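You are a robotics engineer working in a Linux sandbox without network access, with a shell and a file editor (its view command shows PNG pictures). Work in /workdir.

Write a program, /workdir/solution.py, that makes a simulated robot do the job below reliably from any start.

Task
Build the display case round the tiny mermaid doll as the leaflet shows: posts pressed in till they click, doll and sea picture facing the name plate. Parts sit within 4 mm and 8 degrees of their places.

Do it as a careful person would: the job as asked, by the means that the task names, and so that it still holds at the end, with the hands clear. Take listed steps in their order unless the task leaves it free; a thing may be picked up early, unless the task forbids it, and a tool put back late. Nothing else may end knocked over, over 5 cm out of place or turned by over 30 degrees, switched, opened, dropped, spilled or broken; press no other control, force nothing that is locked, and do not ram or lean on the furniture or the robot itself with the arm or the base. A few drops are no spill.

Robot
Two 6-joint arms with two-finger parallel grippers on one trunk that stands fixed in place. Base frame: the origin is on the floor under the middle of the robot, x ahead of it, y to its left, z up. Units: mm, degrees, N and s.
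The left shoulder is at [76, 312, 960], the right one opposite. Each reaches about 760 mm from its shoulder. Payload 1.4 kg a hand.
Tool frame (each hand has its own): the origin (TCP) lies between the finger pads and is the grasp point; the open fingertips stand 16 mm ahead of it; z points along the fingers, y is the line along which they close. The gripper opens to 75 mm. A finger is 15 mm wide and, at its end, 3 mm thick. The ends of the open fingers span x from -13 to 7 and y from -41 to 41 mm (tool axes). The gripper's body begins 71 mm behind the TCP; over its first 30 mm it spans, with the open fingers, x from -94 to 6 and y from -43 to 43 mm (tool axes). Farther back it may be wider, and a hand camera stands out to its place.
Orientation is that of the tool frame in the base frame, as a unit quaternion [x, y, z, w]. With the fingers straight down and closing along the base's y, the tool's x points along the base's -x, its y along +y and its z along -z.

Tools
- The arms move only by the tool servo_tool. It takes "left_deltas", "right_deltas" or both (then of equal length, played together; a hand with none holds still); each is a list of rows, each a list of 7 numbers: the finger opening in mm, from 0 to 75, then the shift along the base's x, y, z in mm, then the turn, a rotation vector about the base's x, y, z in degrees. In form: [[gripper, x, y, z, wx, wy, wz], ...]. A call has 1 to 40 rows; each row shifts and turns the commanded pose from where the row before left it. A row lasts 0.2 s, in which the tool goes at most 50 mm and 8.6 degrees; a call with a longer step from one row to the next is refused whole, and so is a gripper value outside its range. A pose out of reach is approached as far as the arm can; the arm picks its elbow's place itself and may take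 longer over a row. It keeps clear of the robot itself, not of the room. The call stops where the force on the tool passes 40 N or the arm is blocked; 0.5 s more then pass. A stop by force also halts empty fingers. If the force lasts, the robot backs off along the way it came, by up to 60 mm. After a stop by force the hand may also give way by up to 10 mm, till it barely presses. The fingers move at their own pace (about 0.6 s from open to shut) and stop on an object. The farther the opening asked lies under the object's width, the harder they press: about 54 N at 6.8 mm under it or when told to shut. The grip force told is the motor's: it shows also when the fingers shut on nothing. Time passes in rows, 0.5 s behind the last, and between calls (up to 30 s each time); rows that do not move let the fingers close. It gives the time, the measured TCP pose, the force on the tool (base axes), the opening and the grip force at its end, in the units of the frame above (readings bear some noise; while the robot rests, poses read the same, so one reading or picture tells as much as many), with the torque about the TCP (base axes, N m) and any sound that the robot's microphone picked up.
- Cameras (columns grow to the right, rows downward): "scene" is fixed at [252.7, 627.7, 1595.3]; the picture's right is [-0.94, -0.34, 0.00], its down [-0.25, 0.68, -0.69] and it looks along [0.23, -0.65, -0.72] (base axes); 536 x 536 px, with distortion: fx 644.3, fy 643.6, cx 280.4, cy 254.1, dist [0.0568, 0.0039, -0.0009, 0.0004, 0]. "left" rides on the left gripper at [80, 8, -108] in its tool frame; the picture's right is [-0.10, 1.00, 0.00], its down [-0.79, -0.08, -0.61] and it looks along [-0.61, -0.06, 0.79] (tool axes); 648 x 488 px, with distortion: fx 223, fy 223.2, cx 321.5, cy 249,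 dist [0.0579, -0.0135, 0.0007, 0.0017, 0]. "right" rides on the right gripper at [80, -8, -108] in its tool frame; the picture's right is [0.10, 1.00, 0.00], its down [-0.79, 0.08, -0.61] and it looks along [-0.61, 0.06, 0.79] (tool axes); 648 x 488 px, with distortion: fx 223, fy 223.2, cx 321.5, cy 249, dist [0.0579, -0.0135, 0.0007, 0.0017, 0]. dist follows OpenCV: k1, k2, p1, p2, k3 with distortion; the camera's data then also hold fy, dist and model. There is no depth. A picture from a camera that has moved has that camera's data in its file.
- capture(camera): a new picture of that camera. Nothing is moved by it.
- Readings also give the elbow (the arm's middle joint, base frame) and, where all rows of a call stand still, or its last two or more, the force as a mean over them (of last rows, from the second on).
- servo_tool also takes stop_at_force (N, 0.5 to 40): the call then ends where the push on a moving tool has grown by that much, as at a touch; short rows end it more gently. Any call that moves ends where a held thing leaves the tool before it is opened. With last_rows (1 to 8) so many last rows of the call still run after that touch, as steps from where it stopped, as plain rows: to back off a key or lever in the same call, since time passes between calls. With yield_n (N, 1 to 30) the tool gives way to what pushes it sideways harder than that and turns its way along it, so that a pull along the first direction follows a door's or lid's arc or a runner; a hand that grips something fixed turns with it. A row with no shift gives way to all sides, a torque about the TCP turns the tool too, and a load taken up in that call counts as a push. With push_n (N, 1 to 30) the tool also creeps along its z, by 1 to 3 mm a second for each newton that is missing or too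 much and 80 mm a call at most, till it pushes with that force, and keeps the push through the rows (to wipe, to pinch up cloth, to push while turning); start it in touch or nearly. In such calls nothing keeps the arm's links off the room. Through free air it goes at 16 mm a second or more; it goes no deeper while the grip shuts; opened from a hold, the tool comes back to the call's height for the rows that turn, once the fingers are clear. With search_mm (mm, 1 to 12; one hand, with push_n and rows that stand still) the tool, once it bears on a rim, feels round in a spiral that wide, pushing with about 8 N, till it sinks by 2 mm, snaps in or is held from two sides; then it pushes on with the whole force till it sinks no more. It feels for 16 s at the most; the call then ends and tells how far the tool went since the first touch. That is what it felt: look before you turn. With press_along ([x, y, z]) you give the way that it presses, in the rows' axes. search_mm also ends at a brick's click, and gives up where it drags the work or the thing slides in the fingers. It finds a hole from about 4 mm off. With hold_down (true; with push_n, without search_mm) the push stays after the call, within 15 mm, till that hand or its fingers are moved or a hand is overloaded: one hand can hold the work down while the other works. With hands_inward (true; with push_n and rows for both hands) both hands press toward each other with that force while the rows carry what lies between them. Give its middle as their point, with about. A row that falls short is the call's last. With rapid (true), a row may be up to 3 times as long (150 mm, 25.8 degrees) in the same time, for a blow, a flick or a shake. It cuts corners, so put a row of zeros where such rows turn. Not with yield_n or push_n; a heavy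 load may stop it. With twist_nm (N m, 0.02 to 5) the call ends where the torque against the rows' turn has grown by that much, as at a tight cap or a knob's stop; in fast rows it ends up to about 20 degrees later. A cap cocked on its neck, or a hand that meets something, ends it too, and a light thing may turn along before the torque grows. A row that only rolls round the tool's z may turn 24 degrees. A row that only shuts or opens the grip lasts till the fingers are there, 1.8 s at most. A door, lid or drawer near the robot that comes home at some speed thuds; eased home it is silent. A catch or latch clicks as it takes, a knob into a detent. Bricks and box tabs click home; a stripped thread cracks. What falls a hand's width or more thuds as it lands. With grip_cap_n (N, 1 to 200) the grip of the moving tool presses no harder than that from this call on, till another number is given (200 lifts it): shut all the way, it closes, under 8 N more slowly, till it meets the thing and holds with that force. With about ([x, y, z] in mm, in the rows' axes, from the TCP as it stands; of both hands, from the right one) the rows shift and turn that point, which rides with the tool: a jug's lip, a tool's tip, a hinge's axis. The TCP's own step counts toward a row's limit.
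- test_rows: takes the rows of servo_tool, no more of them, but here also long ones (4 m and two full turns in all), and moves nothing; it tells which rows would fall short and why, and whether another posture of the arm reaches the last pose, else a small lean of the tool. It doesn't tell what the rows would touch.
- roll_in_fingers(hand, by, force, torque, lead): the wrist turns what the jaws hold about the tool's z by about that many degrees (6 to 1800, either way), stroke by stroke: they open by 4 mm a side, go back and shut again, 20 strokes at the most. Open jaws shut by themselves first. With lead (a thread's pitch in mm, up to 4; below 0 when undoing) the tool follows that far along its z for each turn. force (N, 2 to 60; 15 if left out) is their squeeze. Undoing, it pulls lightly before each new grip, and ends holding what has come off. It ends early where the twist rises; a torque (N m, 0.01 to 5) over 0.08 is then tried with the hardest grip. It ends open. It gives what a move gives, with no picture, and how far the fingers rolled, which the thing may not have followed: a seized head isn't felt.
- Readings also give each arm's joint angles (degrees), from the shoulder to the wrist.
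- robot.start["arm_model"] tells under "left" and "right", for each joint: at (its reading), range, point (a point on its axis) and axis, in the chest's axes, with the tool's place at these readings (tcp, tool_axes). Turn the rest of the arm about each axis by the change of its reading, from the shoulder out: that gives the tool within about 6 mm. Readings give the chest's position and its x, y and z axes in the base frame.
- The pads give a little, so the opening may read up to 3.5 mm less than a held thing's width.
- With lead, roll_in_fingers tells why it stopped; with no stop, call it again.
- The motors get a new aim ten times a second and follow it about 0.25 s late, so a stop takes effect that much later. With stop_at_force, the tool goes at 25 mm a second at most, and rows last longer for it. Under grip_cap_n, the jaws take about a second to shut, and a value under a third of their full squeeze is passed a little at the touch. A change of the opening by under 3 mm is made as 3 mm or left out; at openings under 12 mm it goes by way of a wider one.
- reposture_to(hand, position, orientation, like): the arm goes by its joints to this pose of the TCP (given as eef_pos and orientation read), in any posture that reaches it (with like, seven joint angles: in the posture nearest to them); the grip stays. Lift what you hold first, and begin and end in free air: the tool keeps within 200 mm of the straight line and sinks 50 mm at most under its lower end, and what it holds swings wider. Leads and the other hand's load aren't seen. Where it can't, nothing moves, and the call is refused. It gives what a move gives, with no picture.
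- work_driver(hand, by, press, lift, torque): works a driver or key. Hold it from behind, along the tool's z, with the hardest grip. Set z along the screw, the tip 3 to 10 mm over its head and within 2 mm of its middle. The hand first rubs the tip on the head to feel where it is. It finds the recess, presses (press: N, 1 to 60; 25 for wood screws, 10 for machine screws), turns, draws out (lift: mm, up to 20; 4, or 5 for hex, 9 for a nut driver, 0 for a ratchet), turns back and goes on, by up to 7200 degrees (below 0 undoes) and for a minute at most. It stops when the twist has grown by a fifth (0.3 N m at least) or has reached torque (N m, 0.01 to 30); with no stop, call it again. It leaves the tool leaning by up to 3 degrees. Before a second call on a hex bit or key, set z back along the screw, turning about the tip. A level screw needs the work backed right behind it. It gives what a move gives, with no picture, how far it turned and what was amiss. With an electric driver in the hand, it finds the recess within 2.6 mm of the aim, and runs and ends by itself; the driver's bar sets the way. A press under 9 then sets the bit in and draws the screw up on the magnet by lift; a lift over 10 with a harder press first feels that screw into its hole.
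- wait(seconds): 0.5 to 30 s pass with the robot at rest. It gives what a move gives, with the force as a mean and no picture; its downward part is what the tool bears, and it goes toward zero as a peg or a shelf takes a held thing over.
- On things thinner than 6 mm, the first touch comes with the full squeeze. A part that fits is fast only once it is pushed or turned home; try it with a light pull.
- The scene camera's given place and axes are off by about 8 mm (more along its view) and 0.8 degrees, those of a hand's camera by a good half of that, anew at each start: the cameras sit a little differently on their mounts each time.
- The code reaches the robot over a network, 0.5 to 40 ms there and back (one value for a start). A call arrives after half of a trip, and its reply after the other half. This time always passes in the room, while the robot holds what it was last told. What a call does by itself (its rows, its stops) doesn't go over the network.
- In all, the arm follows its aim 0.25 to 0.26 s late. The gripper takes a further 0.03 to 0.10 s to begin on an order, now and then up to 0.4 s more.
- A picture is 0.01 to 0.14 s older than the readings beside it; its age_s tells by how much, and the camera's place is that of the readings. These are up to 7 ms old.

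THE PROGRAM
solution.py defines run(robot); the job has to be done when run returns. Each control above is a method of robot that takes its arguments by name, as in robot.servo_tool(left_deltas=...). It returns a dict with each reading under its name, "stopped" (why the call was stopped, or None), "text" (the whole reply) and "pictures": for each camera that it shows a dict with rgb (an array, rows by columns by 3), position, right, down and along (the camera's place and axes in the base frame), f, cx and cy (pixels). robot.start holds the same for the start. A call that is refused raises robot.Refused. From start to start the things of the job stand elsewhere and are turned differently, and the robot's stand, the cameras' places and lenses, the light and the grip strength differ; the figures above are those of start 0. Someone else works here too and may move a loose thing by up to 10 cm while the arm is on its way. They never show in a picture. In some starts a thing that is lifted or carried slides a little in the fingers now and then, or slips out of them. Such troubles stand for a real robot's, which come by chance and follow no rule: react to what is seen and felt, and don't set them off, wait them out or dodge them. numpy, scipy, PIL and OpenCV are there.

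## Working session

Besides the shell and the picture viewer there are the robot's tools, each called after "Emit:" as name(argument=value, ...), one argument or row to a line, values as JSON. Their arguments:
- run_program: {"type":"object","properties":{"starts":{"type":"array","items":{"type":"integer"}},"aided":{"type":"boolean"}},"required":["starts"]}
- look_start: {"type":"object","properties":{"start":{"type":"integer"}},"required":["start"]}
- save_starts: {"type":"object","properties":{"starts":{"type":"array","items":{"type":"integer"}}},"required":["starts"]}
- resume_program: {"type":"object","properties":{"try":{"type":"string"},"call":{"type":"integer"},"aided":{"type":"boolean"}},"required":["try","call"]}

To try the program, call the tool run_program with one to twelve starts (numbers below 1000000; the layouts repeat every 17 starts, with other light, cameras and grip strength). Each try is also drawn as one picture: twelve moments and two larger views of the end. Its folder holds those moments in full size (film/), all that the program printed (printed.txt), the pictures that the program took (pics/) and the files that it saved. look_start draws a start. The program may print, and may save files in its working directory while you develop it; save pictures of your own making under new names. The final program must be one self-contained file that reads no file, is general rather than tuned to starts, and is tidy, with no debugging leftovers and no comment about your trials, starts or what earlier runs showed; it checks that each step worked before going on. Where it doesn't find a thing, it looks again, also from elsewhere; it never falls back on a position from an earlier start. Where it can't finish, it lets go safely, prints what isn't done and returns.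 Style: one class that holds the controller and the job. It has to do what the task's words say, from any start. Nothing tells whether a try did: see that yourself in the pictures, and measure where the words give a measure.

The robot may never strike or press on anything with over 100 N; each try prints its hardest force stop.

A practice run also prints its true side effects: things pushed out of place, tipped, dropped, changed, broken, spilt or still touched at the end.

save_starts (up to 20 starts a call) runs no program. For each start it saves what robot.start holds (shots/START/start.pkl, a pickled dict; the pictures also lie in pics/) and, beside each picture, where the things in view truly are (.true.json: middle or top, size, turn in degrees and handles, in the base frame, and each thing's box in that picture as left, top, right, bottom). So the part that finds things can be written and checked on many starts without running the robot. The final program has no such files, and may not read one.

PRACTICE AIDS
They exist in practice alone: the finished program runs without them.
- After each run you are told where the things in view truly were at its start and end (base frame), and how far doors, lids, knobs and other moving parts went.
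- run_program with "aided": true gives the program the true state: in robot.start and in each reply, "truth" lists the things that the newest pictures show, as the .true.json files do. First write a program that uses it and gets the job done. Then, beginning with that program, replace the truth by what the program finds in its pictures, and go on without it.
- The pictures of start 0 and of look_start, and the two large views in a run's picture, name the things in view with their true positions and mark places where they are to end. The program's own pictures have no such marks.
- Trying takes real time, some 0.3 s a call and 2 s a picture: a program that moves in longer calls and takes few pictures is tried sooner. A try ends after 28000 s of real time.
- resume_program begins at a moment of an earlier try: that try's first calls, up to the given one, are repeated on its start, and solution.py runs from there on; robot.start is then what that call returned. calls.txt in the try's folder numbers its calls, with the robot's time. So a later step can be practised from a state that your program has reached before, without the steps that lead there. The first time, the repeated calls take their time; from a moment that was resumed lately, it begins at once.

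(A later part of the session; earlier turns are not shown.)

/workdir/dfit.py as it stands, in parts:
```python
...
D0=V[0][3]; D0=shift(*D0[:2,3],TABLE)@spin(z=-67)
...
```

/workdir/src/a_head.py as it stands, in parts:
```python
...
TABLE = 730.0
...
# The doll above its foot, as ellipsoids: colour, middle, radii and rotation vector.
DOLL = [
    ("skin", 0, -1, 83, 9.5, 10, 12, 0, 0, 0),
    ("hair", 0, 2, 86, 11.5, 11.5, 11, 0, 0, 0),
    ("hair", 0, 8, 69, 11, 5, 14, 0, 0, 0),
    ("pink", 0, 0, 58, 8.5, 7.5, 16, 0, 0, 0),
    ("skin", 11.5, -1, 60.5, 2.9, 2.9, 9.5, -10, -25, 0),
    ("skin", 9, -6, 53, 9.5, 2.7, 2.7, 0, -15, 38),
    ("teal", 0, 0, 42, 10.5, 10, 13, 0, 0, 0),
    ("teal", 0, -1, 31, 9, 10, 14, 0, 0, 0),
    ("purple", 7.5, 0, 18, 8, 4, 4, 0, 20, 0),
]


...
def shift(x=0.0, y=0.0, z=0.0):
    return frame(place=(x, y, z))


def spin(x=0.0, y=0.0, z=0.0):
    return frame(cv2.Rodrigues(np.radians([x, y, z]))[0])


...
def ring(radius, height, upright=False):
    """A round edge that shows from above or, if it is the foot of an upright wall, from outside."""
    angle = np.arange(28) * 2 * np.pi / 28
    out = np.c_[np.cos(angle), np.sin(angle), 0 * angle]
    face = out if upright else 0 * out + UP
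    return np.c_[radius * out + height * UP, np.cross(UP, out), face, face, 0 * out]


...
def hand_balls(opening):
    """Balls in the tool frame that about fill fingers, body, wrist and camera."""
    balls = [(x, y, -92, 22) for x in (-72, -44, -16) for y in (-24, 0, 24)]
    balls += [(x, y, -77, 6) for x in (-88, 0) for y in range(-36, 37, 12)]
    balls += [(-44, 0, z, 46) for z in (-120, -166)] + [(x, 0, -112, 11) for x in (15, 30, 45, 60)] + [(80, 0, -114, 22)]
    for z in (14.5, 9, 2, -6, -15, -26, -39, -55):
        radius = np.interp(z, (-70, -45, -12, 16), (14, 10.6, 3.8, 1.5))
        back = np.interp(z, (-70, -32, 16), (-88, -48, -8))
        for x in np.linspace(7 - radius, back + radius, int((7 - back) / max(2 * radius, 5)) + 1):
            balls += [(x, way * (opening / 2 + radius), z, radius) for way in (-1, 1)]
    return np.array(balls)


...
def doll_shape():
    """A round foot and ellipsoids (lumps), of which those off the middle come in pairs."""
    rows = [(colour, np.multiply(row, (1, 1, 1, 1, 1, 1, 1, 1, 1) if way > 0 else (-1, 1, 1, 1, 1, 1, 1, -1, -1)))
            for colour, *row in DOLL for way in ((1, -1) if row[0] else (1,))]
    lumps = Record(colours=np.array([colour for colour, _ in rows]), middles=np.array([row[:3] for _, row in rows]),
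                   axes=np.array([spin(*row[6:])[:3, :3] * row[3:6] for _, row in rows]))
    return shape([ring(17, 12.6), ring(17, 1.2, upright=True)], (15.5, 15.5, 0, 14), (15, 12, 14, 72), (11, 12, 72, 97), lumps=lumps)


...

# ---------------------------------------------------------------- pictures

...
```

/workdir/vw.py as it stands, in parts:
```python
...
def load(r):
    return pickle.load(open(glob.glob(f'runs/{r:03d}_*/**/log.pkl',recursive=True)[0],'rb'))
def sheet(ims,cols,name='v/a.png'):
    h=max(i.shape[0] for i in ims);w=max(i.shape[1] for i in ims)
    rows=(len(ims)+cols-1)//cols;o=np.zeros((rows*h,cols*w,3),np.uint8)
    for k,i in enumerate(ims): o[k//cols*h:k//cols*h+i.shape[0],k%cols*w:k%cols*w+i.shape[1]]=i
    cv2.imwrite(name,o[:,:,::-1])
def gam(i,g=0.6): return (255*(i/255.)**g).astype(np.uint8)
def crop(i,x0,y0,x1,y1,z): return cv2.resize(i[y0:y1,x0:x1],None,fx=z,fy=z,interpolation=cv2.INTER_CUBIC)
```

```bash
cd /workdir; cat src/d_plan.py src/f_job.py src/dev_base.py src/dev_e3.py
```

```text
    # ------------------------------------------------------------ keeping clear

    def body(self, arm, postures, opening, load=None):
        """Middles and radii of balls that fill an arm in each posture, with a load (its shape and pose in the tool)."""
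        poses, places = chain(arm.side, np.array(postures))
        balls = hand_balls(opening)
        if load:
            balls = np.r_[balls, np.c_[carry(load[1], load[0].balls[:, :3]), load[0].balls[:, 3]]]
        links = np.concatenate([np.linspace(a, b, 5) for a, b in zip(places[:2], places[1:])]).transpose(1, 0, 2)
        return (np.concatenate([links, carry_by_each(poses, balls[:, :3])], 1) + arm.errors[RISE] * UP,
                np.r_[[46] * links.shape[1], balls[:, 3]])

    def load(self, arm):
        return arm.held and (arm.held.shape, arm.held.pose)

    def surroundings(self, arm, skip=(), with_arm=True):
        """What an arm has to keep clear of: the things that stand about, but those named, and the other arm."""
        things = [thing for thing in self.things.values() if not any(thing is a.held for a in self.arms)]
        other = self.other(arm)
        return Record(boxes=[(inv(self.where(t)), *box) for t in things if t.name not in skip for box in t.shape.boxes] + self.walls,
                      spots=np.array([self.where(thing)[:2, 3] for thing in things]).reshape(-1, 2),
                      arms=[self.body(other, [self.posture(other)], other.width, self.load(other))] * with_arm)

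    def clearance(self, arm, postures, around, opening=None, load=None):
        """For each posture, the least distance to the surroundings. Away from the kit, unknown things may stand."""
        middles, radii = self.body(arm, postures, max(arm.width, arm.opening) if opening is None else opening, load)
        away = np.min(norm(middles[:, 9:, None, :2] - around.spots), -1, initial=1000)
        least = (middles[:, 9:, 2] - radii[9:] - TABLE - np.clip(away - 150, 0, 110)).min(1)
        for back, low, high in around.boxes:
            least = np.minimum(least, (box_distance(carry(back, middles[:, 7:]), low, high) - radii[7:]).min(1))
        for others, other_radii in around.arms:
            others, other_radii = others[:, other_radii > 3].reshape(-1, 3), np.tile(other_radii[other_radii > 3], len(others))
            apart = cdist(middles.reshape(-1, 3), others) - other_radii
            least = np.minimum(least, (apart.min(1).reshape(len(middles), -1) - radii).min(1) - 15)
        return least

    def route(self, arm, end):
        """Postures that lead clear of everything to the given one, or None. Two random trees grow till they meet."""
        around, load, start = self.surroundings(arm), self.load(arm), self.posture(arm)
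        ends = np.array([start, end])
        at_ends = self.clearance(arm, ends, around, load=load)

        def free(a, b, margin):
            postures = between(a, b, 14)
            need = np.minimum(margin, (at_ends - 2 + 0.1 * norm((postures[:, None] - ends) * LEVER)).min(1))
            upright = (chain(arm.side, postures)[0] @ load[1])[:, 2, 2].min() if load else 1
            return upright > min(0.85, *(chain(arm.side, ends)[0] @ load[1])[:, 2, 2] - 0.1 if load else [1, 1]) and \
                (self.clearance(arm, postures, around, load=load) > need).all()

        low = np.maximum(ends.min(0) - 35, JOINT_LOW + [6, 6, 12, 6, 6, 6] + arm.errors[OFFSET])
        high = np.minimum(ends.max(0) + 35, JOINT_HIGH - 6 + arm.errors[OFFSET])
        trees, corners = ([[start]], [[end]]), None
        for turn in range(1500):
            margin = 22 - turn / 120
            own, others = trees[turn % 2], trees[1 - turn % 2]
            nearest = lambda tree, posture: min(tree, key=lambda branch: norm((branch[-1] - posture) * LEVER))
            branch = own[0]
            if turn:
                wish = self.random.uniform(low, high)
                branch = nearest(own, wish)
                step = between(branch[-1], wish, self.random.uniform(50, 200))[0]
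                if not free(branch[-1], step, margin):
                    continue
                branch = branch + [step]
                own.append(branch)
            rest = nearest(others, branch[-1])
            if free(branch[-1], rest[-1], margin):
                corners = (branch + rest[::-1])[::1 - 2 * (turn % 2)]
                break
        if corners is None:
            return None
        path = np.vstack([start] + [between(a, b, 7) for a, b in zip(corners, corners[1:])])
        for _ in range(40 * (len(corners) > 2)):
            i, j = sorted(self.random.integers(-4, len(path) + 4, 2).clip(0, len(path) - 1))
            if j > i + 3 and free(path[i], path[j], margin):
                path = np.vstack([path[:i + 1], between(path[i], path[j], 7), path[j + 1:]])
        time = np.cumsum(1 / np.clip(self.clearance(arm, path, around, load=load) / 7, 2, 6))
        return path[np.searchsorted(time, np.linspace(0, time[-1], int(time[-1]) + 2)[1:] - 1e-9)]

    def travel(self, arm, pose):
        """Takes the tool to a pose by a clear way, slowly where it is tight. Tells whether it got there."""
        for _ in range(2):
            path = self.route(arm, self.reach(arm, pose))
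            if path is None:
                return False
            if not self.follow(arm, path):
                return True
        return False

    def room(self, arm, poses):
        """Degrees left to the joints' limits, at the worst of the poses."""
        return min(joint_room(self.reach(arm, pose) - arm.errors[OFFSET]) for pose in poses)

    def viewpoint(self, arm, points, poses, avoid, facing=None, own=None):
        """The best tool pose for a look at points in the room, or None.

        It keeps clear of the bodies to avoid; facing is a level direction along which the look is best.
        """
        middle, options = points.mean(0), []
        for bearing, rise, distance, aside in grid(np.arange(0, 360, 15), (20, 35, 50, 65), (190, 240, 300, 400), (-25, 0, 25)):
            pose = hand_pose((0, 0, 0), bearing + aside, 72 - rise)
            sight = carry(spin(z=bearing) @ spin(y=rise), (1, 0, 0))
            pose[:3, 3] = middle - distance * sight - (pose @ arm.mount)[:3, 3]
            worth = (1 if facing is None else 0.15 + abs(sight @ facing)) / (distance + abs(aside))
            options.append((worth, pose))
        sight = norm(middle - self.camera(arm)[:3, 3]), middle - self.camera(arm)[:3, 3]
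        options.append((1.3 * (1 if facing is None else 0.15 + abs(sight[1] @ facing) / sight[0]) / max(sight[0], 190), self.where(arm)))
        around, best = self.surroundings(arm, with_arm=False), (0, None)
        around.arms = avoid
        for worth, pose in sorted(options, key=lambda option: -option[0]):
            if worth < best[0]:
                break
            if self.room(arm, [pose]) > 8 and self.clearance(arm, [self.reach(arm, pose)], around, load=self.load(arm))[0] > 25:
                seen = self.unhidden(arm.view, pose @ self.lens(arm), points, poses, own).mean()
                best = max(best, (worth * seen ** 2, pose), key=lambda option: option[0])
        return best[1]

    def choose(self, things, place):
        """The best way to take one of the things to a place on the plinth: thing, arm, grip and goal; or None."""
        options, plinth = [], self.where(self.things["plinth"])
        for thing, arm in product(things, self.arms):
            how, start = HANDLING[thing.kind], self.where(thing)
            for grip, depth, liking in how.grips:
                rise = depth + 26
                at_start = self.room(arm, [start @ grip, shift(z=rise) @ start @ grip])
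                for turn in how.turns * bool(at_start > 3):
                    goal = place @ spin(z=turn)
                    at_goal = self.room(arm, [plinth @ goal @ shift(z=z) @ grip for z in (0, max(rise, how.entry + 14))])
                    if at_goal > 3:
                        options.append(Record(thing=thing, arm=arm, grip=grip, rise=rise, goal=goal, how=how,
                                              worth=liking - 40 / at_start - 60 / at_goal, rooms=(at_start, at_goal)))
        best = None
        for plan in sorted(options, key=lambda plan: -plan.worth):
            if best and plan.worth < best.worth:
                break
            ends = self.where(plan.thing), plinth @ plan.goal
            postures = [self.reach(plan.arm, shift(z=z) @ end @ plan.grip) for end in ends for z in (0, 15, plan.rise)]
            around = self.surroundings(plan.arm, [plan.thing.name], with_arm=False)
            plan.clear = self.clearance(plan.arm, postures, around, plan.how.opening).min()
            plan.worth -= 60 / np.clip(plan.clear, 1, 15) - 4
            if plan.clear > 3 and (not best or plan.worth > best.worth):
                best = plan
        return best

    # ------------------------------------------------------------ handling one part

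    def look(self, *arms):
        """Looks with the given hands' cameras, or with both. Gives how well each thing in view matched."""
        for arm in self.arms:
            if arm.held:
                self.loosen(arm.held, (0.4, 0.1, 0.4, 0.15, 0.4, 0.15), inv(arm.held.pose))
        return self.track([self.snap(arm) for arm in arms or self.arms])

    def jostle(self, thing, by=1.5):
        """Allows for a touch having pushed a thing, or what it stands in, along the table."""
        while thing.parent:
            thing = thing.parent
        self.loosen(thing, (by, by, 0, 0, 0, by * 0.6))

    def goal(self, plan, height=0.0):
        """The pose of the part so high over its place."""
        return self.where(self.things["plinth"]) @ plan.goal @ shift(z=height)

    def astray(self, plan):
        """Shift and turn of the part from its place."""
        return untwist(inv(self.goal(plan)) @ self.where(plan.thing))

    def highest(self, arm, pose, least, most):
        """The greatest height over a pose, within bounds, that the arm reaches with ease."""
        return next((z for z in np.arange(most, least, -10) if self.room(arm, [shift(z=z) @ pose]) > 9), least)

    def post_watcher(self, plan):
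        """Takes the other hand out of the way, to where it sees the part go into its place."""
        arm, thing, watcher = plan.arm, plan.thing, self.other(plan.arm)
        start, hover = self.where(thing), self.goal(plan, plan.how.entry + 4)
        stops = [shift(z=z) @ end @ plan.grip for end in (start, self.goal(plan)) for z in (0, 70, 140)]
        postures = [self.reach(arm, stop) for stop in stops if self.room(arm, [stop]) > 0] + [self.posture(arm)]
        avoid = [self.body(arm, postures, plan.how.opening, (thing.shape, inv(plan.grip)))]
        poses = {**self.poses(watcher.view), thing.name: hover, "other hand": hover @ plan.grip}
        points = np.vstack([low + (high - low) * grid((0, 1), (0, 1), (0,)) - UP for low, high in thing.shape.boxes[-1:]])
        facing = hover[:3, 1] if thing.kind in ("pane", "backdrop") else (hover @ plan.grip)[:3, 1]
        watcher.opening = 75
        pose = self.viewpoint(watcher, carry(hover, points), poses, avoid, facing, thing)
        if pose is not None and norm(gap(pose, self.where(watcher))) > 1:
            self.travel(watcher, pose)

    def pick(self, plan):
        """Grips the part where it stands. Tells whether it is in the hand."""
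        arm, thing = plan.arm, plan.thing
        over = lambda height: shift(z=height) @ self.where(thing) @ plan.grip
        rise = self.highest(arm, over(0), plan.rise, plan.rise + 20)
        arm.opening = plan.how.opening
        if not self.travel(arm, over(rise)):
            return False
        self.look()
        self.settle(arm, over(rise), within=(2.5, 2.5, 6), tries=4)
        if self.glide(arm, over(0), 10):
            return False
        self.look(arm)
        self.settle(arm, over(0), within=(1.3, 1.3, 2), tries=5)
        self.set_fingers(arm, 0)
        self.jostle(thing, 1)
        self.loosen(thing, (0.4, 0.4, 0.2, 0.7, 0.7, 1.5))
        self.look()
        return plan.how.widths[0] < arm.width < plan.how.widths[1]

    def lift(self, plan):
        arm, thing = plan.arm, plan.thing
        holder, pose = thing.parent, inv(self.where(arm)) @ self.where(thing)
        clear = TABLE + CASE_TOP + 25 - self.where(thing)[2, 3]
        arm.held = self.put(thing.name, thing.kind, arm, pose, (1.2, 0.5, 1.2, 0.7, 1.5, 0.7), inv(pose))
        start = self.where(arm)
        top = shift(z=self.highest(arm, start, plan.rise, clear)) @ start
        self.follow(arm, np.r_[self.line(arm, start, shift(z=24) @ start, 6), self.line(arm, shift(z=24) @ start, top, 18)])
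        if holder:
            self.jostle(holder)
        self.look()
        return plan.how.widths[0] < arm.width

    def align(self, plan):
        """Brings the held part's foot just over its place, by sight."""
        arm, thing, height = plan.arm, plan.thing, plan.how.entry + 5
        for _ in range(4):
            self.settle(arm, self.goal(plan, height) @ inv(thing.pose), thing.pose[:3, 3], (0.6, 0.6, 2.5), tries=6)
            self.look()
            miss = self.astray(plan)
            if norm(miss[:2]) < 0.9 and norm(miss[3:]) < 1.3:
                break

    def lower(self, plan, height, pace=4.0):
        """Lowers the held part toward a height over its place. Gives the height that it got to."""
        arm, thing = plan.arm, plan.thing
        self.glide(arm, self.goal(plan, height) @ inv(thing.pose), pace)
        self.jostle(self.things["plinth"], 0.7)
        return self.astray(plan)[2]

    def seat_post(self, plan):
        """Sets the tenon in its hole and presses, ever harder while it sinks, till it clicks."""
        arm, line = plan.arm, self.goal(plan) @ inv(plan.thing.pose)
        self.clicked = False
        self.lower(plan, TENON - 1)
        for force in (3, 6, 9, 12, 15, 18, 21, 24):
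            height = self.astray(plan)[2]
            if self.clicked or (force > 9 and height > TENON - 5) or norm(gap(line, self.where(arm))[:2]) > 6:
                break
            if self.press(arm, shift(z=max(height - 1, 0)) @ line, force):
                break
        self.press(arm, self.where(arm), 0)
        return self.clicked

    def seat_pane(self, plan):
        """Starts the pane in its grooves and slides it down."""
        for height in (plan.how.entry - 10, 80, 50, 20, -2):
            got = self.lower(plan, height, 4 if height > 100 else 6)
            self.look()
            if got > height + 5:
                return False
        return True

    def release(self, plan):
        """Lets go of the part where it is and draws the hand up."""
        arm, thing, plinth = plan.arm, plan.thing, self.things["plinth"]
        self.set_fingers(arm, plan.how.opening)
        arm.held = None
        self.put(thing.name, thing.kind, plinth, plan.goal, (1, 1, 1.5, 1, 1, 1.5))
        self.jostle(plinth)
        self.glide(arm, shift(z=self.highest(arm, self.where(arm), plan.rise, plan.rise + 20)) @ self.where(arm), 10)
        return self.look()

    def bring(self, plan):
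        arm, thing = plan.arm, plan.thing
        self.post_watcher(plan)
        if not (self.pick(plan) and self.lift(plan)):
            return False
        over = lambda height: self.goal(plan, height) @ inv(thing.pose)
        self.travel(arm, over(self.highest(arm, over(0), plan.how.entry + 14, plan.how.entry + 34)))
        self.look()
        for _ in range(5):
            self.glide(arm, over(plan.how.entry + 6), 7)
            self.align(plan)
            if (self.seat_post if thing.kind == "post" else self.seat_pane)(plan):
                break
            self.glide(arm, shift(z=plan.how.entry + 10 - self.astray(plan)[2]) @ self.where(arm), 6)
            self.look()
        self.release(plan)
        thing.built = True
        return True

import pickle, os, sys, time
np.set_printoptions(precision=2, suppress=True, linewidth=200)
LOG = open('log.txt', 'w')
def say(*a): print(*a, file=LOG, flush=True)
class Dev(CaseBuilder):
    shots = 0
    def state(s): return {k: v for k, v in s.__dict__.items() if k not in ('robot', 'reading')}
    def snap(s, arm):
        pic = super().snap(arm); s.shots += 1; pic.n = s.shots; pic.call = s.robot._n
        pickle.dump((s.state(), {k: v for k, v in pic.__dict__.items() if k not in ('soft',)}), open(f'shot{pic.n:03d}.pkl', 'wb'))
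        return pic
    def overlay(s, pic):
        z = 2; im = cv2.resize((255 * (pic.rgb / 255.) ** .65).astype(np.uint8), None, fx=z, fy=z, interpolation=cv2.INTER_CUBIC)
        C = s.camera(pic.arm); P = s.poses(pic)
        for t in s.things.values():
            e = s.seen_edges(pic, C, t, P)
            for u in (project(pic, carry(inv(C) @ P[t.name], e[:, :3])) + .5) * z - .5:
                cv2.circle(im, tuple(int(round(a * 8)) for a in u), 5, (255, 0, 0) if t.parent is not None and t.parent.is_arm else (0, 255, 0), -1, cv2.LINE_AA, 3)
        return im
    def track(s, pics, *a, **k):
        m = super().track(pics, *a, **k)
        say('  track', [(p.arm.name[0], getattr(p, 'n', 0)) for p in pics], ' '.join(f'{n}:{v:.2f}' for n, v in sorted(m.items())))
        for p in pics: cv2.imwrite(f'ov{getattr(p, "n", 0):03d}.jpg', s.overlay(p)[:, :, ::-1], [1, 90])
        return m
    def command(s, arm, rows, **o):
        r = super().command(arm, rows, **o)
        pickle.dump((arm.side, arm.joints, arm.aim, arm.force, s.reading[arm.name + '_torque'], o, r), open('wr.pkl', 'ab'))
        extra = [l for l in s.reading['text'].split('\n') if not l.startswith(('left', 'right', 'time', 'chest'))]
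        say(f"   #{s.robot._n} t={s.reading['time']} {arm.name[0]} n={len(rows)} {o or ''} p={s.where(arm)[:3,3].round(1)} lag={gap(arm.told, arm.aim).round(1)} F={arm.force} w={arm.width}", *extra, r or '')
        return r
    def checkpoint(s, name):
        pickle.dump(s.state(), open(f'ck_{name}.pkl', 'wb')); say('CHECKPOINT', name, 'call', s.robot._n)
    def truth(s, name):
        return [t for t in s.reading.get('truth') or [] if t['name'] == name]
def resume(robot, path, cls=None):
    b = (cls or Dev).__new__(cls or Dev); b.__dict__.update(pickle.load(open('/workdir/runs/' + path, 'rb'))); b.robot = robot; b.reading = robot.start
    for t in b.things.values(): t.shape = SHAPES[t.kind]
    for a in b.arms: b.read_arm(a)
    return b
def truth_init(b, T):
    g = lambda n: [shift(*t['centre'][:2], TABLE) @ spin(z=t['yaw']) for t in T if t['name'] == n][0]
    pl = (2, 2, 0, 0, 0, 1)
    b.put('plinth', 'plinth', None, g('case plinth'), pl); b.put('lid', 'lid', None, g('case lid'), pl); b.put('doll', 'doll', None, g('tiny mermaid doll'), pl)
    blk = b.put('block', 'block', None, g('post block'), pl); rk = b.put('rack', 'rack', None, g('slotted block'), pl)
    for i, (x, y) in enumerate(((-22, -28), (22, -28), (-22, 28), (22, 28))): b.put(f'post{i}', 'post', blk, shift(x, y, 6.5), (.2, .2, .2, .5, .5, 1))
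    for i, y in enumerate((-67.5, -22.5, 22.5)): b.put(f'pane{i}', 'pane', rk, shift(0, y, 4.8), (.5, .2, .1, .7, .1, .2))
    b.put('backdrop', 'backdrop', rk, shift(0, 67.5, 4.8), (.5, .2, .1, .7, .1, .2))
def go(b, arm, pose): b.travel(arm, pose)
def tr(b, name): return [(t['centre'], t['yaw'], t['tilt'], t['foot_top_z']) for t in b.truth(name)]
def gripinfo(g):
    z = g[:3, 2]; az = np.degrees(np.arctan2(-g[0, 1], g[1, 1]))
    return f"az{az:.0f} ln{np.degrees(np.arctan2(z[0]*np.cos(np.radians(az))+z[1]*np.sin(np.radians(az)),-z[2])):.0f} x{g[0,3]:.0f} z{g[2,3]:.0f}"
def fmt(x):
    if isinstance(x, Record):
        if hasattr(x, 'grip'): return f"[{x.thing.name} {x.arm.name} {gripinfo(x.grip)} rooms {np.round(x.rooms)} clear {x.clear:.0f} worth {x.worth:.1f}]"
        return getattr(x, 'name', '?')
    if isinstance(x, np.ndarray): return str(x[:3, 3].round(1)) if x.shape == (4, 4) else str(x) if x.size < 8 else f'<{x.shape}>'
    if isinstance(x, (float, np.floating)): return f'{x:.1f}'
    if isinstance(x, (list, tuple)): return '(' + ','.join(map(fmt, x)) + ')' if len(x) < 8 else '<list>'
    if isinstance(x, dict): return '<dict>'
    return str(x)
def traced(name):
    f = getattr(CaseBuilder, name)
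    def g(s, *a, **k):
        plan = a[0] if a and isinstance(a[0], Record) and hasattr(a[0], 'grip') else None
        t0 = time.process_time(); r = f(s, *a, **k)
        say(f'{name}({"" if plan else ",".join(map(fmt, a))}{",".join(map(fmt, a[1:])) if plan else ""}) -> {fmt(r)} cpu{time.process_time() - t0:.1f}', 'astray ' + str(s.astray(plan)) if plan else '')
        return r
    setattr(Dev, name, g)
for n in 'choose route viewpoint post_watcher pick lift align lower seat_post seat_pane seat_doll seat_lid release bring drag locate survey find_in_hand find_doll make_room'.split():
    if hasattr(CaseBuilder, n): traced(n)
def run(robot):
    b = Dev(robot); L, R = b.arms
    truth_init(b, robot.start['truth'])
    b.walls = [(inv(b.where(b.things['plinth'])), np.array([-500., 300, 0]), np.array([500., 500, 280]))]
    for a in b.arms:
        p = b.snap(a); say(b.calibrate_camera(p), a.errors[MOUNT]); b.track([p], (12, 8, 5, 3, 2, 1.5))
    for a, pose in ((R, hand_pose((400, -100, 950), 10, 15)), (R, hand_pose((400, -60, 940), 60, 20)), (R, hand_pose((440, -120, 930), -30, 25)), (L, hand_pose((380, 200, 950), -20, 15)), (L, hand_pose((400, 150, 940), -70, 20))):
        go(b, a, pose); b.track([b.snap(a)], (8, 5, 3, 2, 1.5))
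    for name, kind, place in STEPS[:3]:
        b.checkpoint(name.replace(' ', '_')); say('=====', name)
        plan = b.choose([t for t in b.things.values() if t.kind == kind and not t.built], place)
        if not b.bring(plan): break
    b.checkpoint('end')
```

```bash
cd /workdir; cat dfit.py dl.py lib.py vw.py mk2.sh lg.sh; cat t5.py; ls runs
```

```text
from dl import *
import lib
V=dollviews('runs/011_start0')
for n,p,C,D in V: p.soft=cv2.GaussianBlur(16*np.sqrt(p.rgb.astype(np.float32)+4),(0,0),.5)
D0=V[0][3]; D0=shift(*D0[:2,3],TABLE)@spin(z=-67)
rows=np.array([r[1:] for r in DOLL],float); cols=[r[0] for r in DOLL]
free=[(i,j) for i in range(len(rows)) for j in range(9) if rows[i,0]!=0 or j in (1,2,3,4,5,6)]
def mk(rows): lib.DOLL[:]=[(c,*r) for c,r in zip(cols,rows)]; return doll_shape()
def edges(sh,T):
    eye=inv(T)[:3,3]; e=sh.edges; s=eye-e[:,:3]; e=e[(s*e[:,6:9]).sum(1)>.03*norm(s)]; return outline(sh.lumps,eye,e)
def sdist(sh,k,eye,pts):  # signed miss (mm) of rays from lump k's outline
    A=sh.lumps.axes[k];B=np.linalg.inv(A);o=B@(eye-sh.lumps.middles[k]);r=(pts-eye)@B.T;r/=norm(r)[:,None];c=o-(r@o)[:,None]*r;d=norm(c)
    return (d-1)/norm((c/d[:,None])@B)
from scipy.optimize import least_squares
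Ts=[inv(C)@D0 for n,p,C,D in V]; r0=rows.copy(); dv=np.zeros((len(V),6)); g=np.zeros(6)
for it,reach in enumerate((6,5,4,3,3,2,2,2)):
    sh=mk(rows); obs=[]
    for vi,((n,p,C,D),T0) in enumerate(zip(V,Ts)):
        T=T0@twist(g+dv[vi]); e=edges(sh,T); e=e[in_view(p,carry(T,e[:,:3]))]; eye=inv(T)[:3,3]
        px,ac,al,dk=edge_pixels(p,T,e); m,tr=find_edges(p,px,ac,al,dk,reach); ok=tr>.3
        u=cv2.undistortPoints((px+m[:,None]*ac)[ok][:,None],np.array([[p.focal[0],0,p.middle[0]],[0,p.focal[1],p.middle[1]],[0,0,1]]),p.dist)[:,0]
        ray=np.c_[u,np.ones(len(u))]*carry(T,e[ok,:3])[:,2:]
        own=np.abs([sdist(sh,k,eye,e[ok,:3]) for k in range(len(sh.lumps.axes))]).argmin(0); own[e[ok,6:9].any(1)]=-1
        obs.append((ray,own,e[ok]))
    def vres(sh,vi,g,d,ring_p):
        ray,own,e=obs[vi]; Ti=inv(Ts[vi]@twist(g+d)); pts=carry(Ti,ray); eye=Ti[:3,3]; r=np.zeros(len(ray))
        for k in set(own):
            s=own==k
            if k>=0: r[s]=sdist(sh,k,eye,pts[s])
            else:
                P=e[s,:3].copy(); P[:,2]+=np.where(P[:,2]>6,ring_p[0],ring_p[1]); nn=np.cross(pts[s]-eye,e[s,3:6]); r[s]=((P-eye)*nn).sum(1)/norm(nn)
        return r
    def unpack(x):
        R=rows.copy()
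        for (i,j),v in zip(free,x): R[i,j]=v
        return R
    def res(x):
        R=unpack(x); sh=mk(R); gg=np.r_[x[-4:-2],0,0,0,0]
        return np.concatenate([vres(sh,vi,gg,dv[vi],x[-2:])/.4 for vi in range(len(V))]+[((R-r0)/np.r_[[1.5]*6,[10]*3]).ravel()])
    o=least_squares(res,np.r_[[rows[i,j] for i,j in free],g[:2],0,0],loss='cauchy',max_nfev=6); rows=unpack(o.x); g[:2]=o.x[-4:-2]; sh=mk(rows)
    for vi in range(len(V)): dv[vi,:3]=least_squares(lambda d:np.r_[vres(sh,vi,g,np.r_[d,0,0,0],o.x[-2:])/.4,d/.4],dv[vi,:3],loss='cauchy',max_nfev=5).x
    print(it,np.median(abs(o.fun))*.4,g[:2],o.x[-2:],dv.mean(0)[:3],flush=True)
for c,r in zip(cols,rows): print('    ("%s", '%c+', '.join(f'{v:.1f}'.replace('.0','') if j<6 else f'{v:.0f}' for j,v in enumerate(r))+'),')
ims=[]
for vi in (0,2,4,6,8,9,10,13,16):
    n,p,C,D=V[vi];T=Ts[vi]@twist(g+dv[vi]); im,px=upright(p,C,C@T); im=gam(im,.65); e=edges(sh,T); q=project(p,carry(T,e[:,:3]))
    from scipy.spatial import cKDTree
    for k in cKDTree(px.reshape(-1,2)).query(q)[1]: cv2.circle(im,(int(k%px.shape[1]),int(k//px.shape[1])),1,(255,0,0),-1)
    ims.append(im)
sheet(ims,9,'v/b.png')
from lib import *
from vw import sheet,gam
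def dollviews(run):
    out=[]
    for l in open(run+'/log.txt'):
        if l.startswith('DOLL'):
            n=int(l.split()[1]); C,D,T=pickle.load(open(f'{run}/cam{n:03d}.pkl','rb')); st,p=pickle.load(open(f'{run}/shot{n:03d}.pkl','rb'))
            out.append((n,Record(**p),C,D))
    return out
def upright(pic,C,D,z=3.6,W=56,H=116,mid=50):
    "re-project onto a plane through the doll's axis facing the camera"
    c=carry(D,(0,0,mid)); d=c-C[:3,3]; d/=norm(d); r=np.cross(d,UP); r/=norm(r); u=np.cross(r,d)
    X,Y=np.meshgrid((np.arange(W*z)+.5)/z-W/2,H/2-(np.arange(H*z)+.5)/z)
    px=project(pic,carry(inv(C),c+X[...,None]*r+Y[...,None]*u)).astype(np.float32)
    return cv2.remap(pic.rgb,px[...,0],px[...,1],cv2.INTER_CUBIC),px
if __name__=='__main__':
    ims=[]
    for n,pic,C,D in dollviews(sys.argv[1]):
        im=gam(upright(pic,C,D)[0],.65); e=carry(inv(D),C[:3,3]); cv2.putText(im,f'{n} {np.degrees(np.arctan2(e[0],-e[1])):.0f}',(2,14),0,.5,(255,0,0),1); ims.append(im)
    sheet(ims,9)
import glob,pickle,os,sys
_cwd=os.getcwd()
exec(''.join(open(f).read() for f in sorted(glob.glob('/workdir/src/[a-y]_*.py'))))
np.set_printoptions(precision=2, suppress=True, linewidth=200)
def loadall(p):
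    f=open(p,'rb');o=[]
    while True:
        try:o.append(pickle.load(f))
        except EOFError:return o
import json,kin,time
def layout(s):
    T={}
    for c in ['scene','left','right']:
        for t in json.load(open(f'/workdir/shots/{s}/pics/000_{c}.true.json'))['things']:
            if t['name']!='doll': T.setdefault(t['name'],[]).append(t)
    return T
def offline(s,cls=None):
    st=pickle.load(open(f'/workdir/shots/{s}/start.pkl','rb')); b=(cls or CaseBuilder)(Record(start=st)); T=layout(s)
    P=lambda t: shift(*t['centre'][:2],TABLE)@spin(z=t['yaw']); pl=(2,2,0,0,0,1)
    g=lambda n:P(T[n][0])
    b.put('plinth','plinth',None,g('case plinth'),pl); b.put('lid','lid',None,g('case lid'),pl); b.put('doll','doll',None,g('tiny mermaid doll'),pl)
    blk=b.put('block','block',None,g('post block') if 'post block' in T else g('case plinth')@shift(134,50),pl); rk=b.put('rack','rack',None,g('sea backdrop')@shift(0,-67.5),pl)
    for i,(x,y) in enumerate(((-22,-28),(22,-28),(-22,28),(22,28))): b.put(f'post{i}','post',blk,shift(x,y,6.5),(.2,.2,.2,.5,.5,1))
    for i,y in enumerate((-67.5,-22.5,22.5)): b.put(f'pane{i}','pane',rk,shift(0,y,4.8),(.5,.2,.1,.7,.1,.2))
    b.put('backdrop','backdrop',rk,shift(0,67.5,4.8),(.5,.2,.1,.7,.1,.2))
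    return b
def gripinfo(g):
    z=g[:3,2]; az=heading(g@spin(z=-90)); az=np.degrees(np.arctan2(-g[0,1],g[1,1]))
    return f"az{az:.0f} ln{np.degrees(np.arctan2(z[0]*np.cos(np.radians(az))+z[1]*np.sin(np.radians(az)),-z[2])):.0f} x{g[0,3]:.0f}"
import cv2,numpy as np,pickle,glob
def load(r):
    return pickle.load(open(glob.glob(f'runs/{r:03d}_*/**/log.pkl',recursive=True)[0],'rb'))
def sheet(ims,cols,name='v/a.png'):
    h=max(i.shape[0] for i in ims);w=max(i.shape[1] for i in ims)
    rows=(len(ims)+cols-1)//cols;o=np.zeros((rows*h,cols*w,3),np.uint8)
    for k,i in enumerate(ims): o[k//cols*h:k//cols*h+i.shape[0],k%cols*w:k%cols*w+i.shape[1]]=i
    cv2.imwrite(name,o[:,:,::-1])
def gam(i,g=0.6): return (255*(i/255.)**g).astype(np.uint8)
def crop(i,x0,y0,x1,y1,z): return cv2.resize(i[y0:y1,x0:x1],None,fx=z,fy=z,interpolation=cv2.INTER_CUBIC)
#!/bin/bash
cd /workdir; cat $(ls src/[a-y]_*.py) "$@" > solution.py; python3 -m py_compile solution.py
#!/bin/bash
# lg.sh RUN : condensed log
for d in runs/$1*; do echo "## $d"; grep -v '^  track\|^   #\|^route\|^viewpoint\|^CHECK' $d/log.txt | cut -c1-${2:-170}; done
from lib import *
for s in map(int,sys.argv[1:]):
    b=offline(s); out=[]; t0=time.time()
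    for name,kind,place in STEPS:
        c=[t for t in b.things.values() if t.kind==kind and not t.built]
        p=b.choose(c,place)
        if p: out.append(f"{p.thing.name}:{p.arm.name[0]} {gripinfo(p.grip)} r{p.rooms[0]:.0f},{p.rooms[1]:.0f} c{p.clear:.0f}")
        else: out.append(f'**{name} NONE**')
        t=p.thing if p else c[-1]; b.put(t.name,kind,b.things['plinth'],place,np.zeros(6)); t.built=True
    print(s,f'{time.time()-t0:.0f}s',' | '.join(out),flush=True)
002_start0
003_start0
004_start0
004_start17
005_start0
006_start0
007_start0
008_start0
009_start0
010_start0
011_start0
```

View /workdir/start0/pics/000_scene.png

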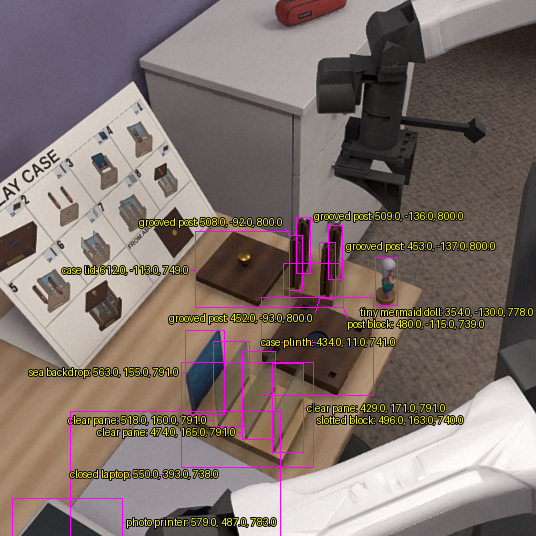

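```bash
cd /workdir; python3 - <<'E'
import re
s=open('src/a_head.py').read()
old=s[s.index('DOLL = ['):s.index(']\n',s.index('DOLL = ['))+2]
new='''DOLL = [
    ("skin", 0, 0.8, 84.5, 9.7, 10, 13, 0, 0, 0),
    ("hair", 0, 3.7, 86.8, 11.5, 10.5, 10.5, 0, 0, 0),
    ("hair", 0, 7.8, 72.3, 11, 4.7, 15.8, 0, 0, 0),
    ("pink", 0, 0.2, 58, 8.5, 8.3, 15.9, 0, 0, 0),
    ("skin", 11.9, -1.2, 61.4, 2.8, 2.8, 8.5, -14, -24, 0),
    ("skin", 9, -6, 53, 9.5, 2.7, 2.7, 0, -15, 38),
    ("teal", 0, -0.6, 44.7, 10.5, 10.8, 12.2, 0, 0, 0),
    ("teal", 0, -2.2, 38.8, 10.2, 10.2, 19.7, 6, 0, 0),
    ("purple", 7.5, 0, 18, 8, 4, 4, 0, 20, 0),
]
'''
open('src/a_head.py','w').write(s.replace(old,new).replace('ring(17, 12.6), ring(17, 1.2','ring(17, 12.2), ring(17, 1.5'))
s=open('dfit.py').read()
s=s.replace("D0=shift(*D0[:2,3],TABLE)@spin(z=-67)","D0=shift(*D0[:2,3],TABLE)@spin(z=-67)@shift(1.73,-2.37)").replace("j in (1,2,3,4,5,6)]","j in (1,2,3,4,5) or (j==6 and i in (2,7))]").replace("(6,5,4,3,3,2,2,2)","(4,3,3,2,2,2)").replace("[[1.5]*6,[10]*3]","[[1.0]*3,[.5]*3,[8]*3]")
open('dfit.py','w').write(s)
E
time python3 dfit.py
```

```text
0 0.29750129759363625 [ 0.07 -0.05] [0.14 0.19] [0.03 0.04 0.14]
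1 0.19795835337031964 [ 0.1  -0.07] [0.18 0.24] [0.07 0.09 0.19]
2 0.17791485419117087 [ 0.1  -0.09] [0.21 0.26] [0.1  0.08 0.19]
3 0.1609698012204607 [ 0.11 -0.1 ] [0.23 0.29] [0.1  0.09 0.21]
4 0.15202049606262935 [ 0.11 -0.1 ] [0.24 0.3 ] [0.1  0.09 0.23]
5 0.14820605331952444 [ 0.12 -0.11] [0.25 0.3 ] [0.09 0.08 0.23]
    ("skin", 0, 0.6, 84, 9.5, 9.9, 12.9, 0, 0, 0),
    ("hair", 0, 3.4, 86.6, 11.4, 10.6, 11.3, 0, 0, 0),
    ("hair", 0, 7.1, 72.4, 11.1, 5.6, 15.8, 1, 0, 0),
    ("pink", 0, 0.1, 58.5, 8.3, 8.5, 15.9, 0, 0, 0),
    ("skin", 11.8, -1, 61.8, 2.7, 2.9, 7.9, -13, -26, 3),
    ("skin", 9.4, -7, 53.6, 8.3, 2.8, 2.8, 1, -19, 41),
    ("teal", 0, -0.2, 45.3, 10.5, 10.3, 12.5, 0, 0, 0),
    ("teal", 0, -1.7, 38.3, 10.3, 10.2, 17.9, 2, 0, 0),
    ("purple", 6.9, -2, 18.2, 8.1, 4.9, 3.9, -83, 21, 19),
real	0m31.452s
user	0m34.520s
sys	0m0.240s
```

View /workdir/v/b.png

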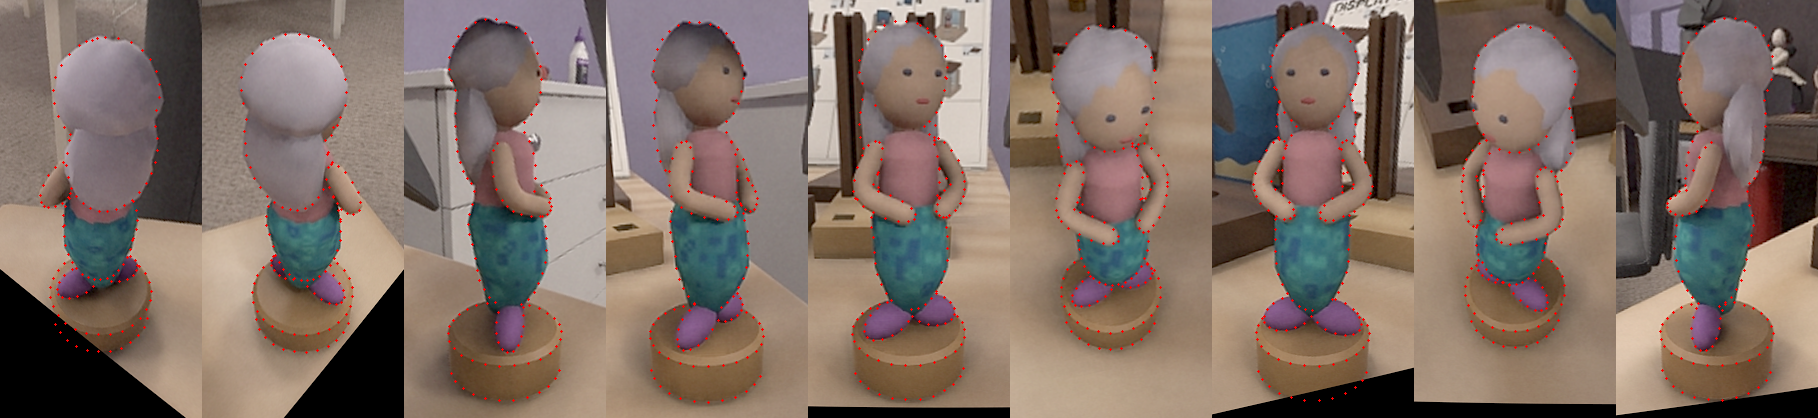

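```bash
cd /workdir; python3 - <<'E'
s=open('src/a_head.py').read()
old=s[s.index('DOLL = ['):s.index(']\n',s.index('DOLL = ['))+2]
new='''DOLL = [
    ("skin", 0, 0.6, 84.2, 9.5, 9.9, 12.9, 0, 0, 0),
    ("hair", 0, 3.4, 86.6, 11.4, 10.6, 11.3, 0, 0, 0),
    ("hair", 0, 7.1, 72.6, 11.1, 5.6, 15.8, 0, 0, 0),
    ("pink", 0, 0.1, 58.7, 8.3, 8.5, 15.9, 0, 0, 0),
    ("skin", 11.8, -1, 62, 2.8, 2.8, 7.9, -13, -26, 3),
    ("skin", 9.4, -7, 53.8, 8.3, 2.8, 2.8, 1, -19, 41),
    ("teal", 0, -0.2, 45.5, 10.5, 10.3, 12.5, 0, 0, 0),
    ("teal", 0, -1.7, 38.5, 10.3, 10.2, 17.9, 2, 0, 0),
    ("purple", 6.9, -2, 18.4, 8.1, 4.9, 3.9, -83, 21, 19),
]
'''
s=s.replace(old,new).replace('ring(17, 12.2), ring(17, 1.5','ring(17, 12.5), ring(17, 1.9')
s=s.replace("balls += [(-44, 0, z, 46) for z in (-120, -166)] + [(x, 0, -112, 11) for x in (15, 30, 45, 60)] + [(80, 0, -114, 22)]",
"balls += [(-44, 0, z, 42) for z in (-120, -166)] + [(x, 0, -124, 11) for x in (15, 30, 45, 60)] + [(82, 0, -119, 24)]")
open('src/a_head.py','w').write(s)
E
python3 - <<'E'
from lib import *
from vw import *
ims=[]
for s in range(17):
    st=pickle.load(open(f'shots/{s}/start.pkl','rb'))
    best=None
    for c in ['right','scene','left']:
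        for t in json.load(open(f'shots/{s}/pics/000_{c}.true.json'))['things']:
            if t['name']=='tiny mermaid doll' and c!='left':
                l,tp,r,bt=t['box']; cx,cy=(l+r)//2,(tp+bt)//2
                im=np.pad(st['pictures'][c]['rgb'],((40,40),(40,40),(0,0)))
                k=gam(crop(im,int(cx)+8,int(cy)+8,int(cx)+72,int(cy)+72,3),.7); cv2.putText(k,f"{s}{c[0]} {t['yaw']:.0f}",(2,14),0,.5,(255,0,0),1); ims.append(k)
sheet(ims,9)
E
```

```text
Traceback (most recent call last):
  File "<stdin>", line 10, in <module>
KeyError: 'box'
```

View /workdir/v/a.png

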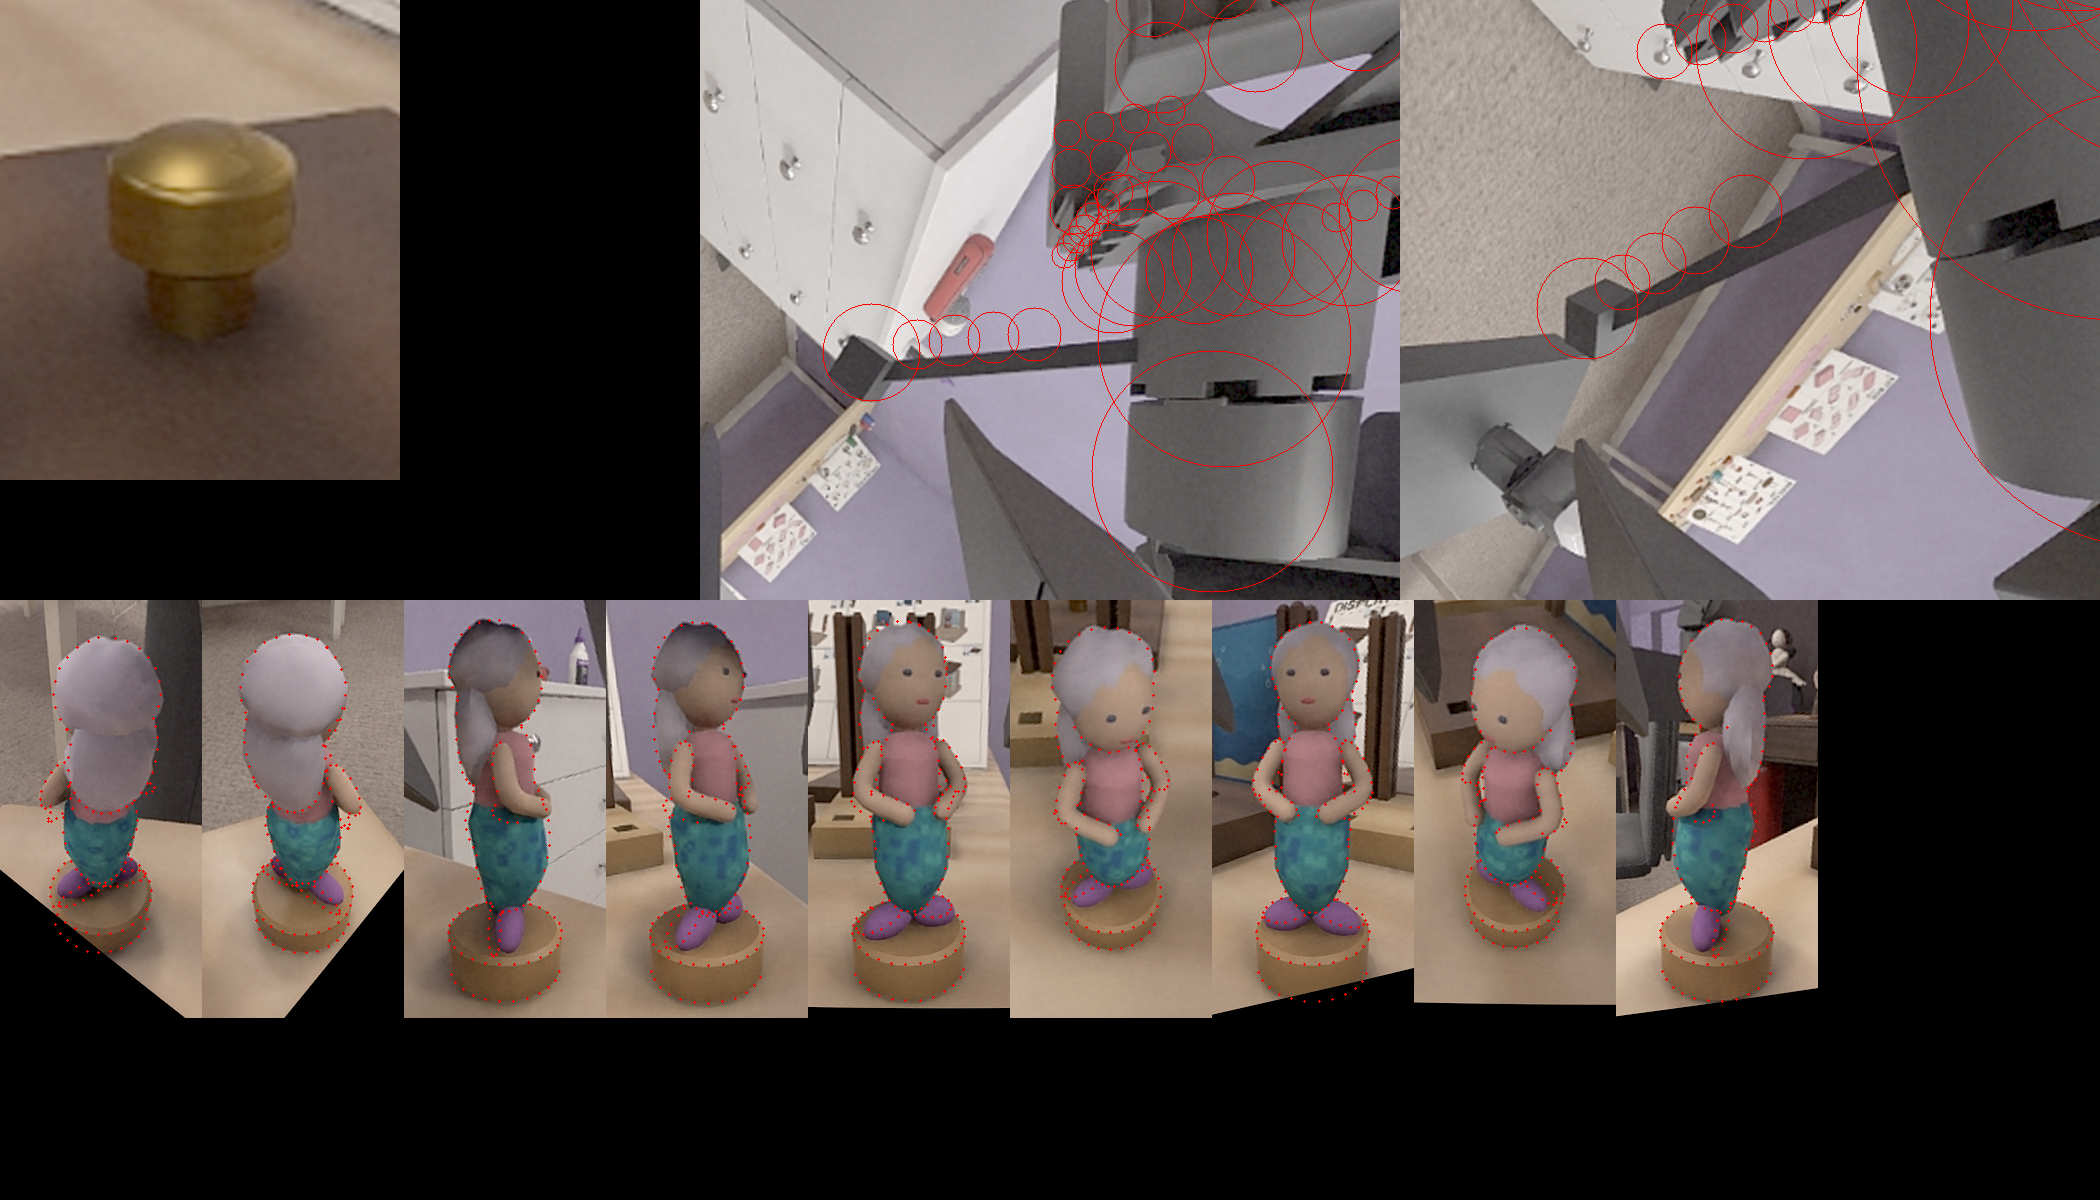

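```bash
cd /workdir; python3 - <<'E'
from lib import *
from vw import *
print(json.load(open(f'shots/0/pics/000_scene.true.json'))['things'][0])
ims=[]
for s in range(17):
    st=pickle.load(open(f'shots/{s}/start.pkl','rb'))
    for c in ['right','scene']:
        for t in json.load(open(f'shots/{s}/pics/000_{c}.true.json'))['things']:
            if t['name']=='tiny mermaid doll':
                l,tp,r,bt=[v for k,v in t.items() if 'box' in k][0]; cx,cy=(l+r)//2,(tp+bt)//2
                im=np.pad(st['pictures'][c]['rgb'],((40,40),(40,40),(0,0)))
                k=gam(crop(im,int(cx)+8,int(cy)+8,int(cx)+72,int(cy)+72,2),.7); cv2.putText(k,f"{s}{c[0]} {t['yaw']:.0f}",(2,14),0,.5,(255,0,0),1); ims.append(k)
sheet(ims,10)
E
```

```text
{'name': 'case plinth', 'centre': [434.0, 11.0, 741.0], 'size': [136.0, 136.0, 22.0], 'yaw': -99.0, 'tilt': 0, 'foot_top_z': [730.0, 752.0], 'box': [261, 297, 373, 395]}Traceback (most recent call last):
  File "<stdin>", line 10, in <module>
IndexError: list index out of range
```

```bash
cd /workdir; python3 - <<'E'
from lib import *
from vw import *
ims=[]
for s in range(17):
    st=pickle.load(open(f'shots/{s}/start.pkl','rb'))
    for c in ['right','scene']:
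        for t in json.load(open(f'shots/{s}/pics/000_{c}.true.json'))['things']:
            if t['name']=='tiny mermaid doll' and 'box' in t:
                l,tp,r,bt=t['box']; cx,cy=(l+r)//2,(tp+bt)//2
                im=np.pad(st['pictures'][c]['rgb'],((40,40),(40,40),(0,0)))
                k=gam(crop(im,int(cx)+8,int(cy)+8,int(cx)+72,int(cy)+72,2),.7); cv2.putText(k,f"{s}{c[0]} {t['yaw']:.0f}",(2,14),0,.5,(255,0,0),1); ims.append(k)
sheet(ims,10)
E
```

```text
(no output)
```

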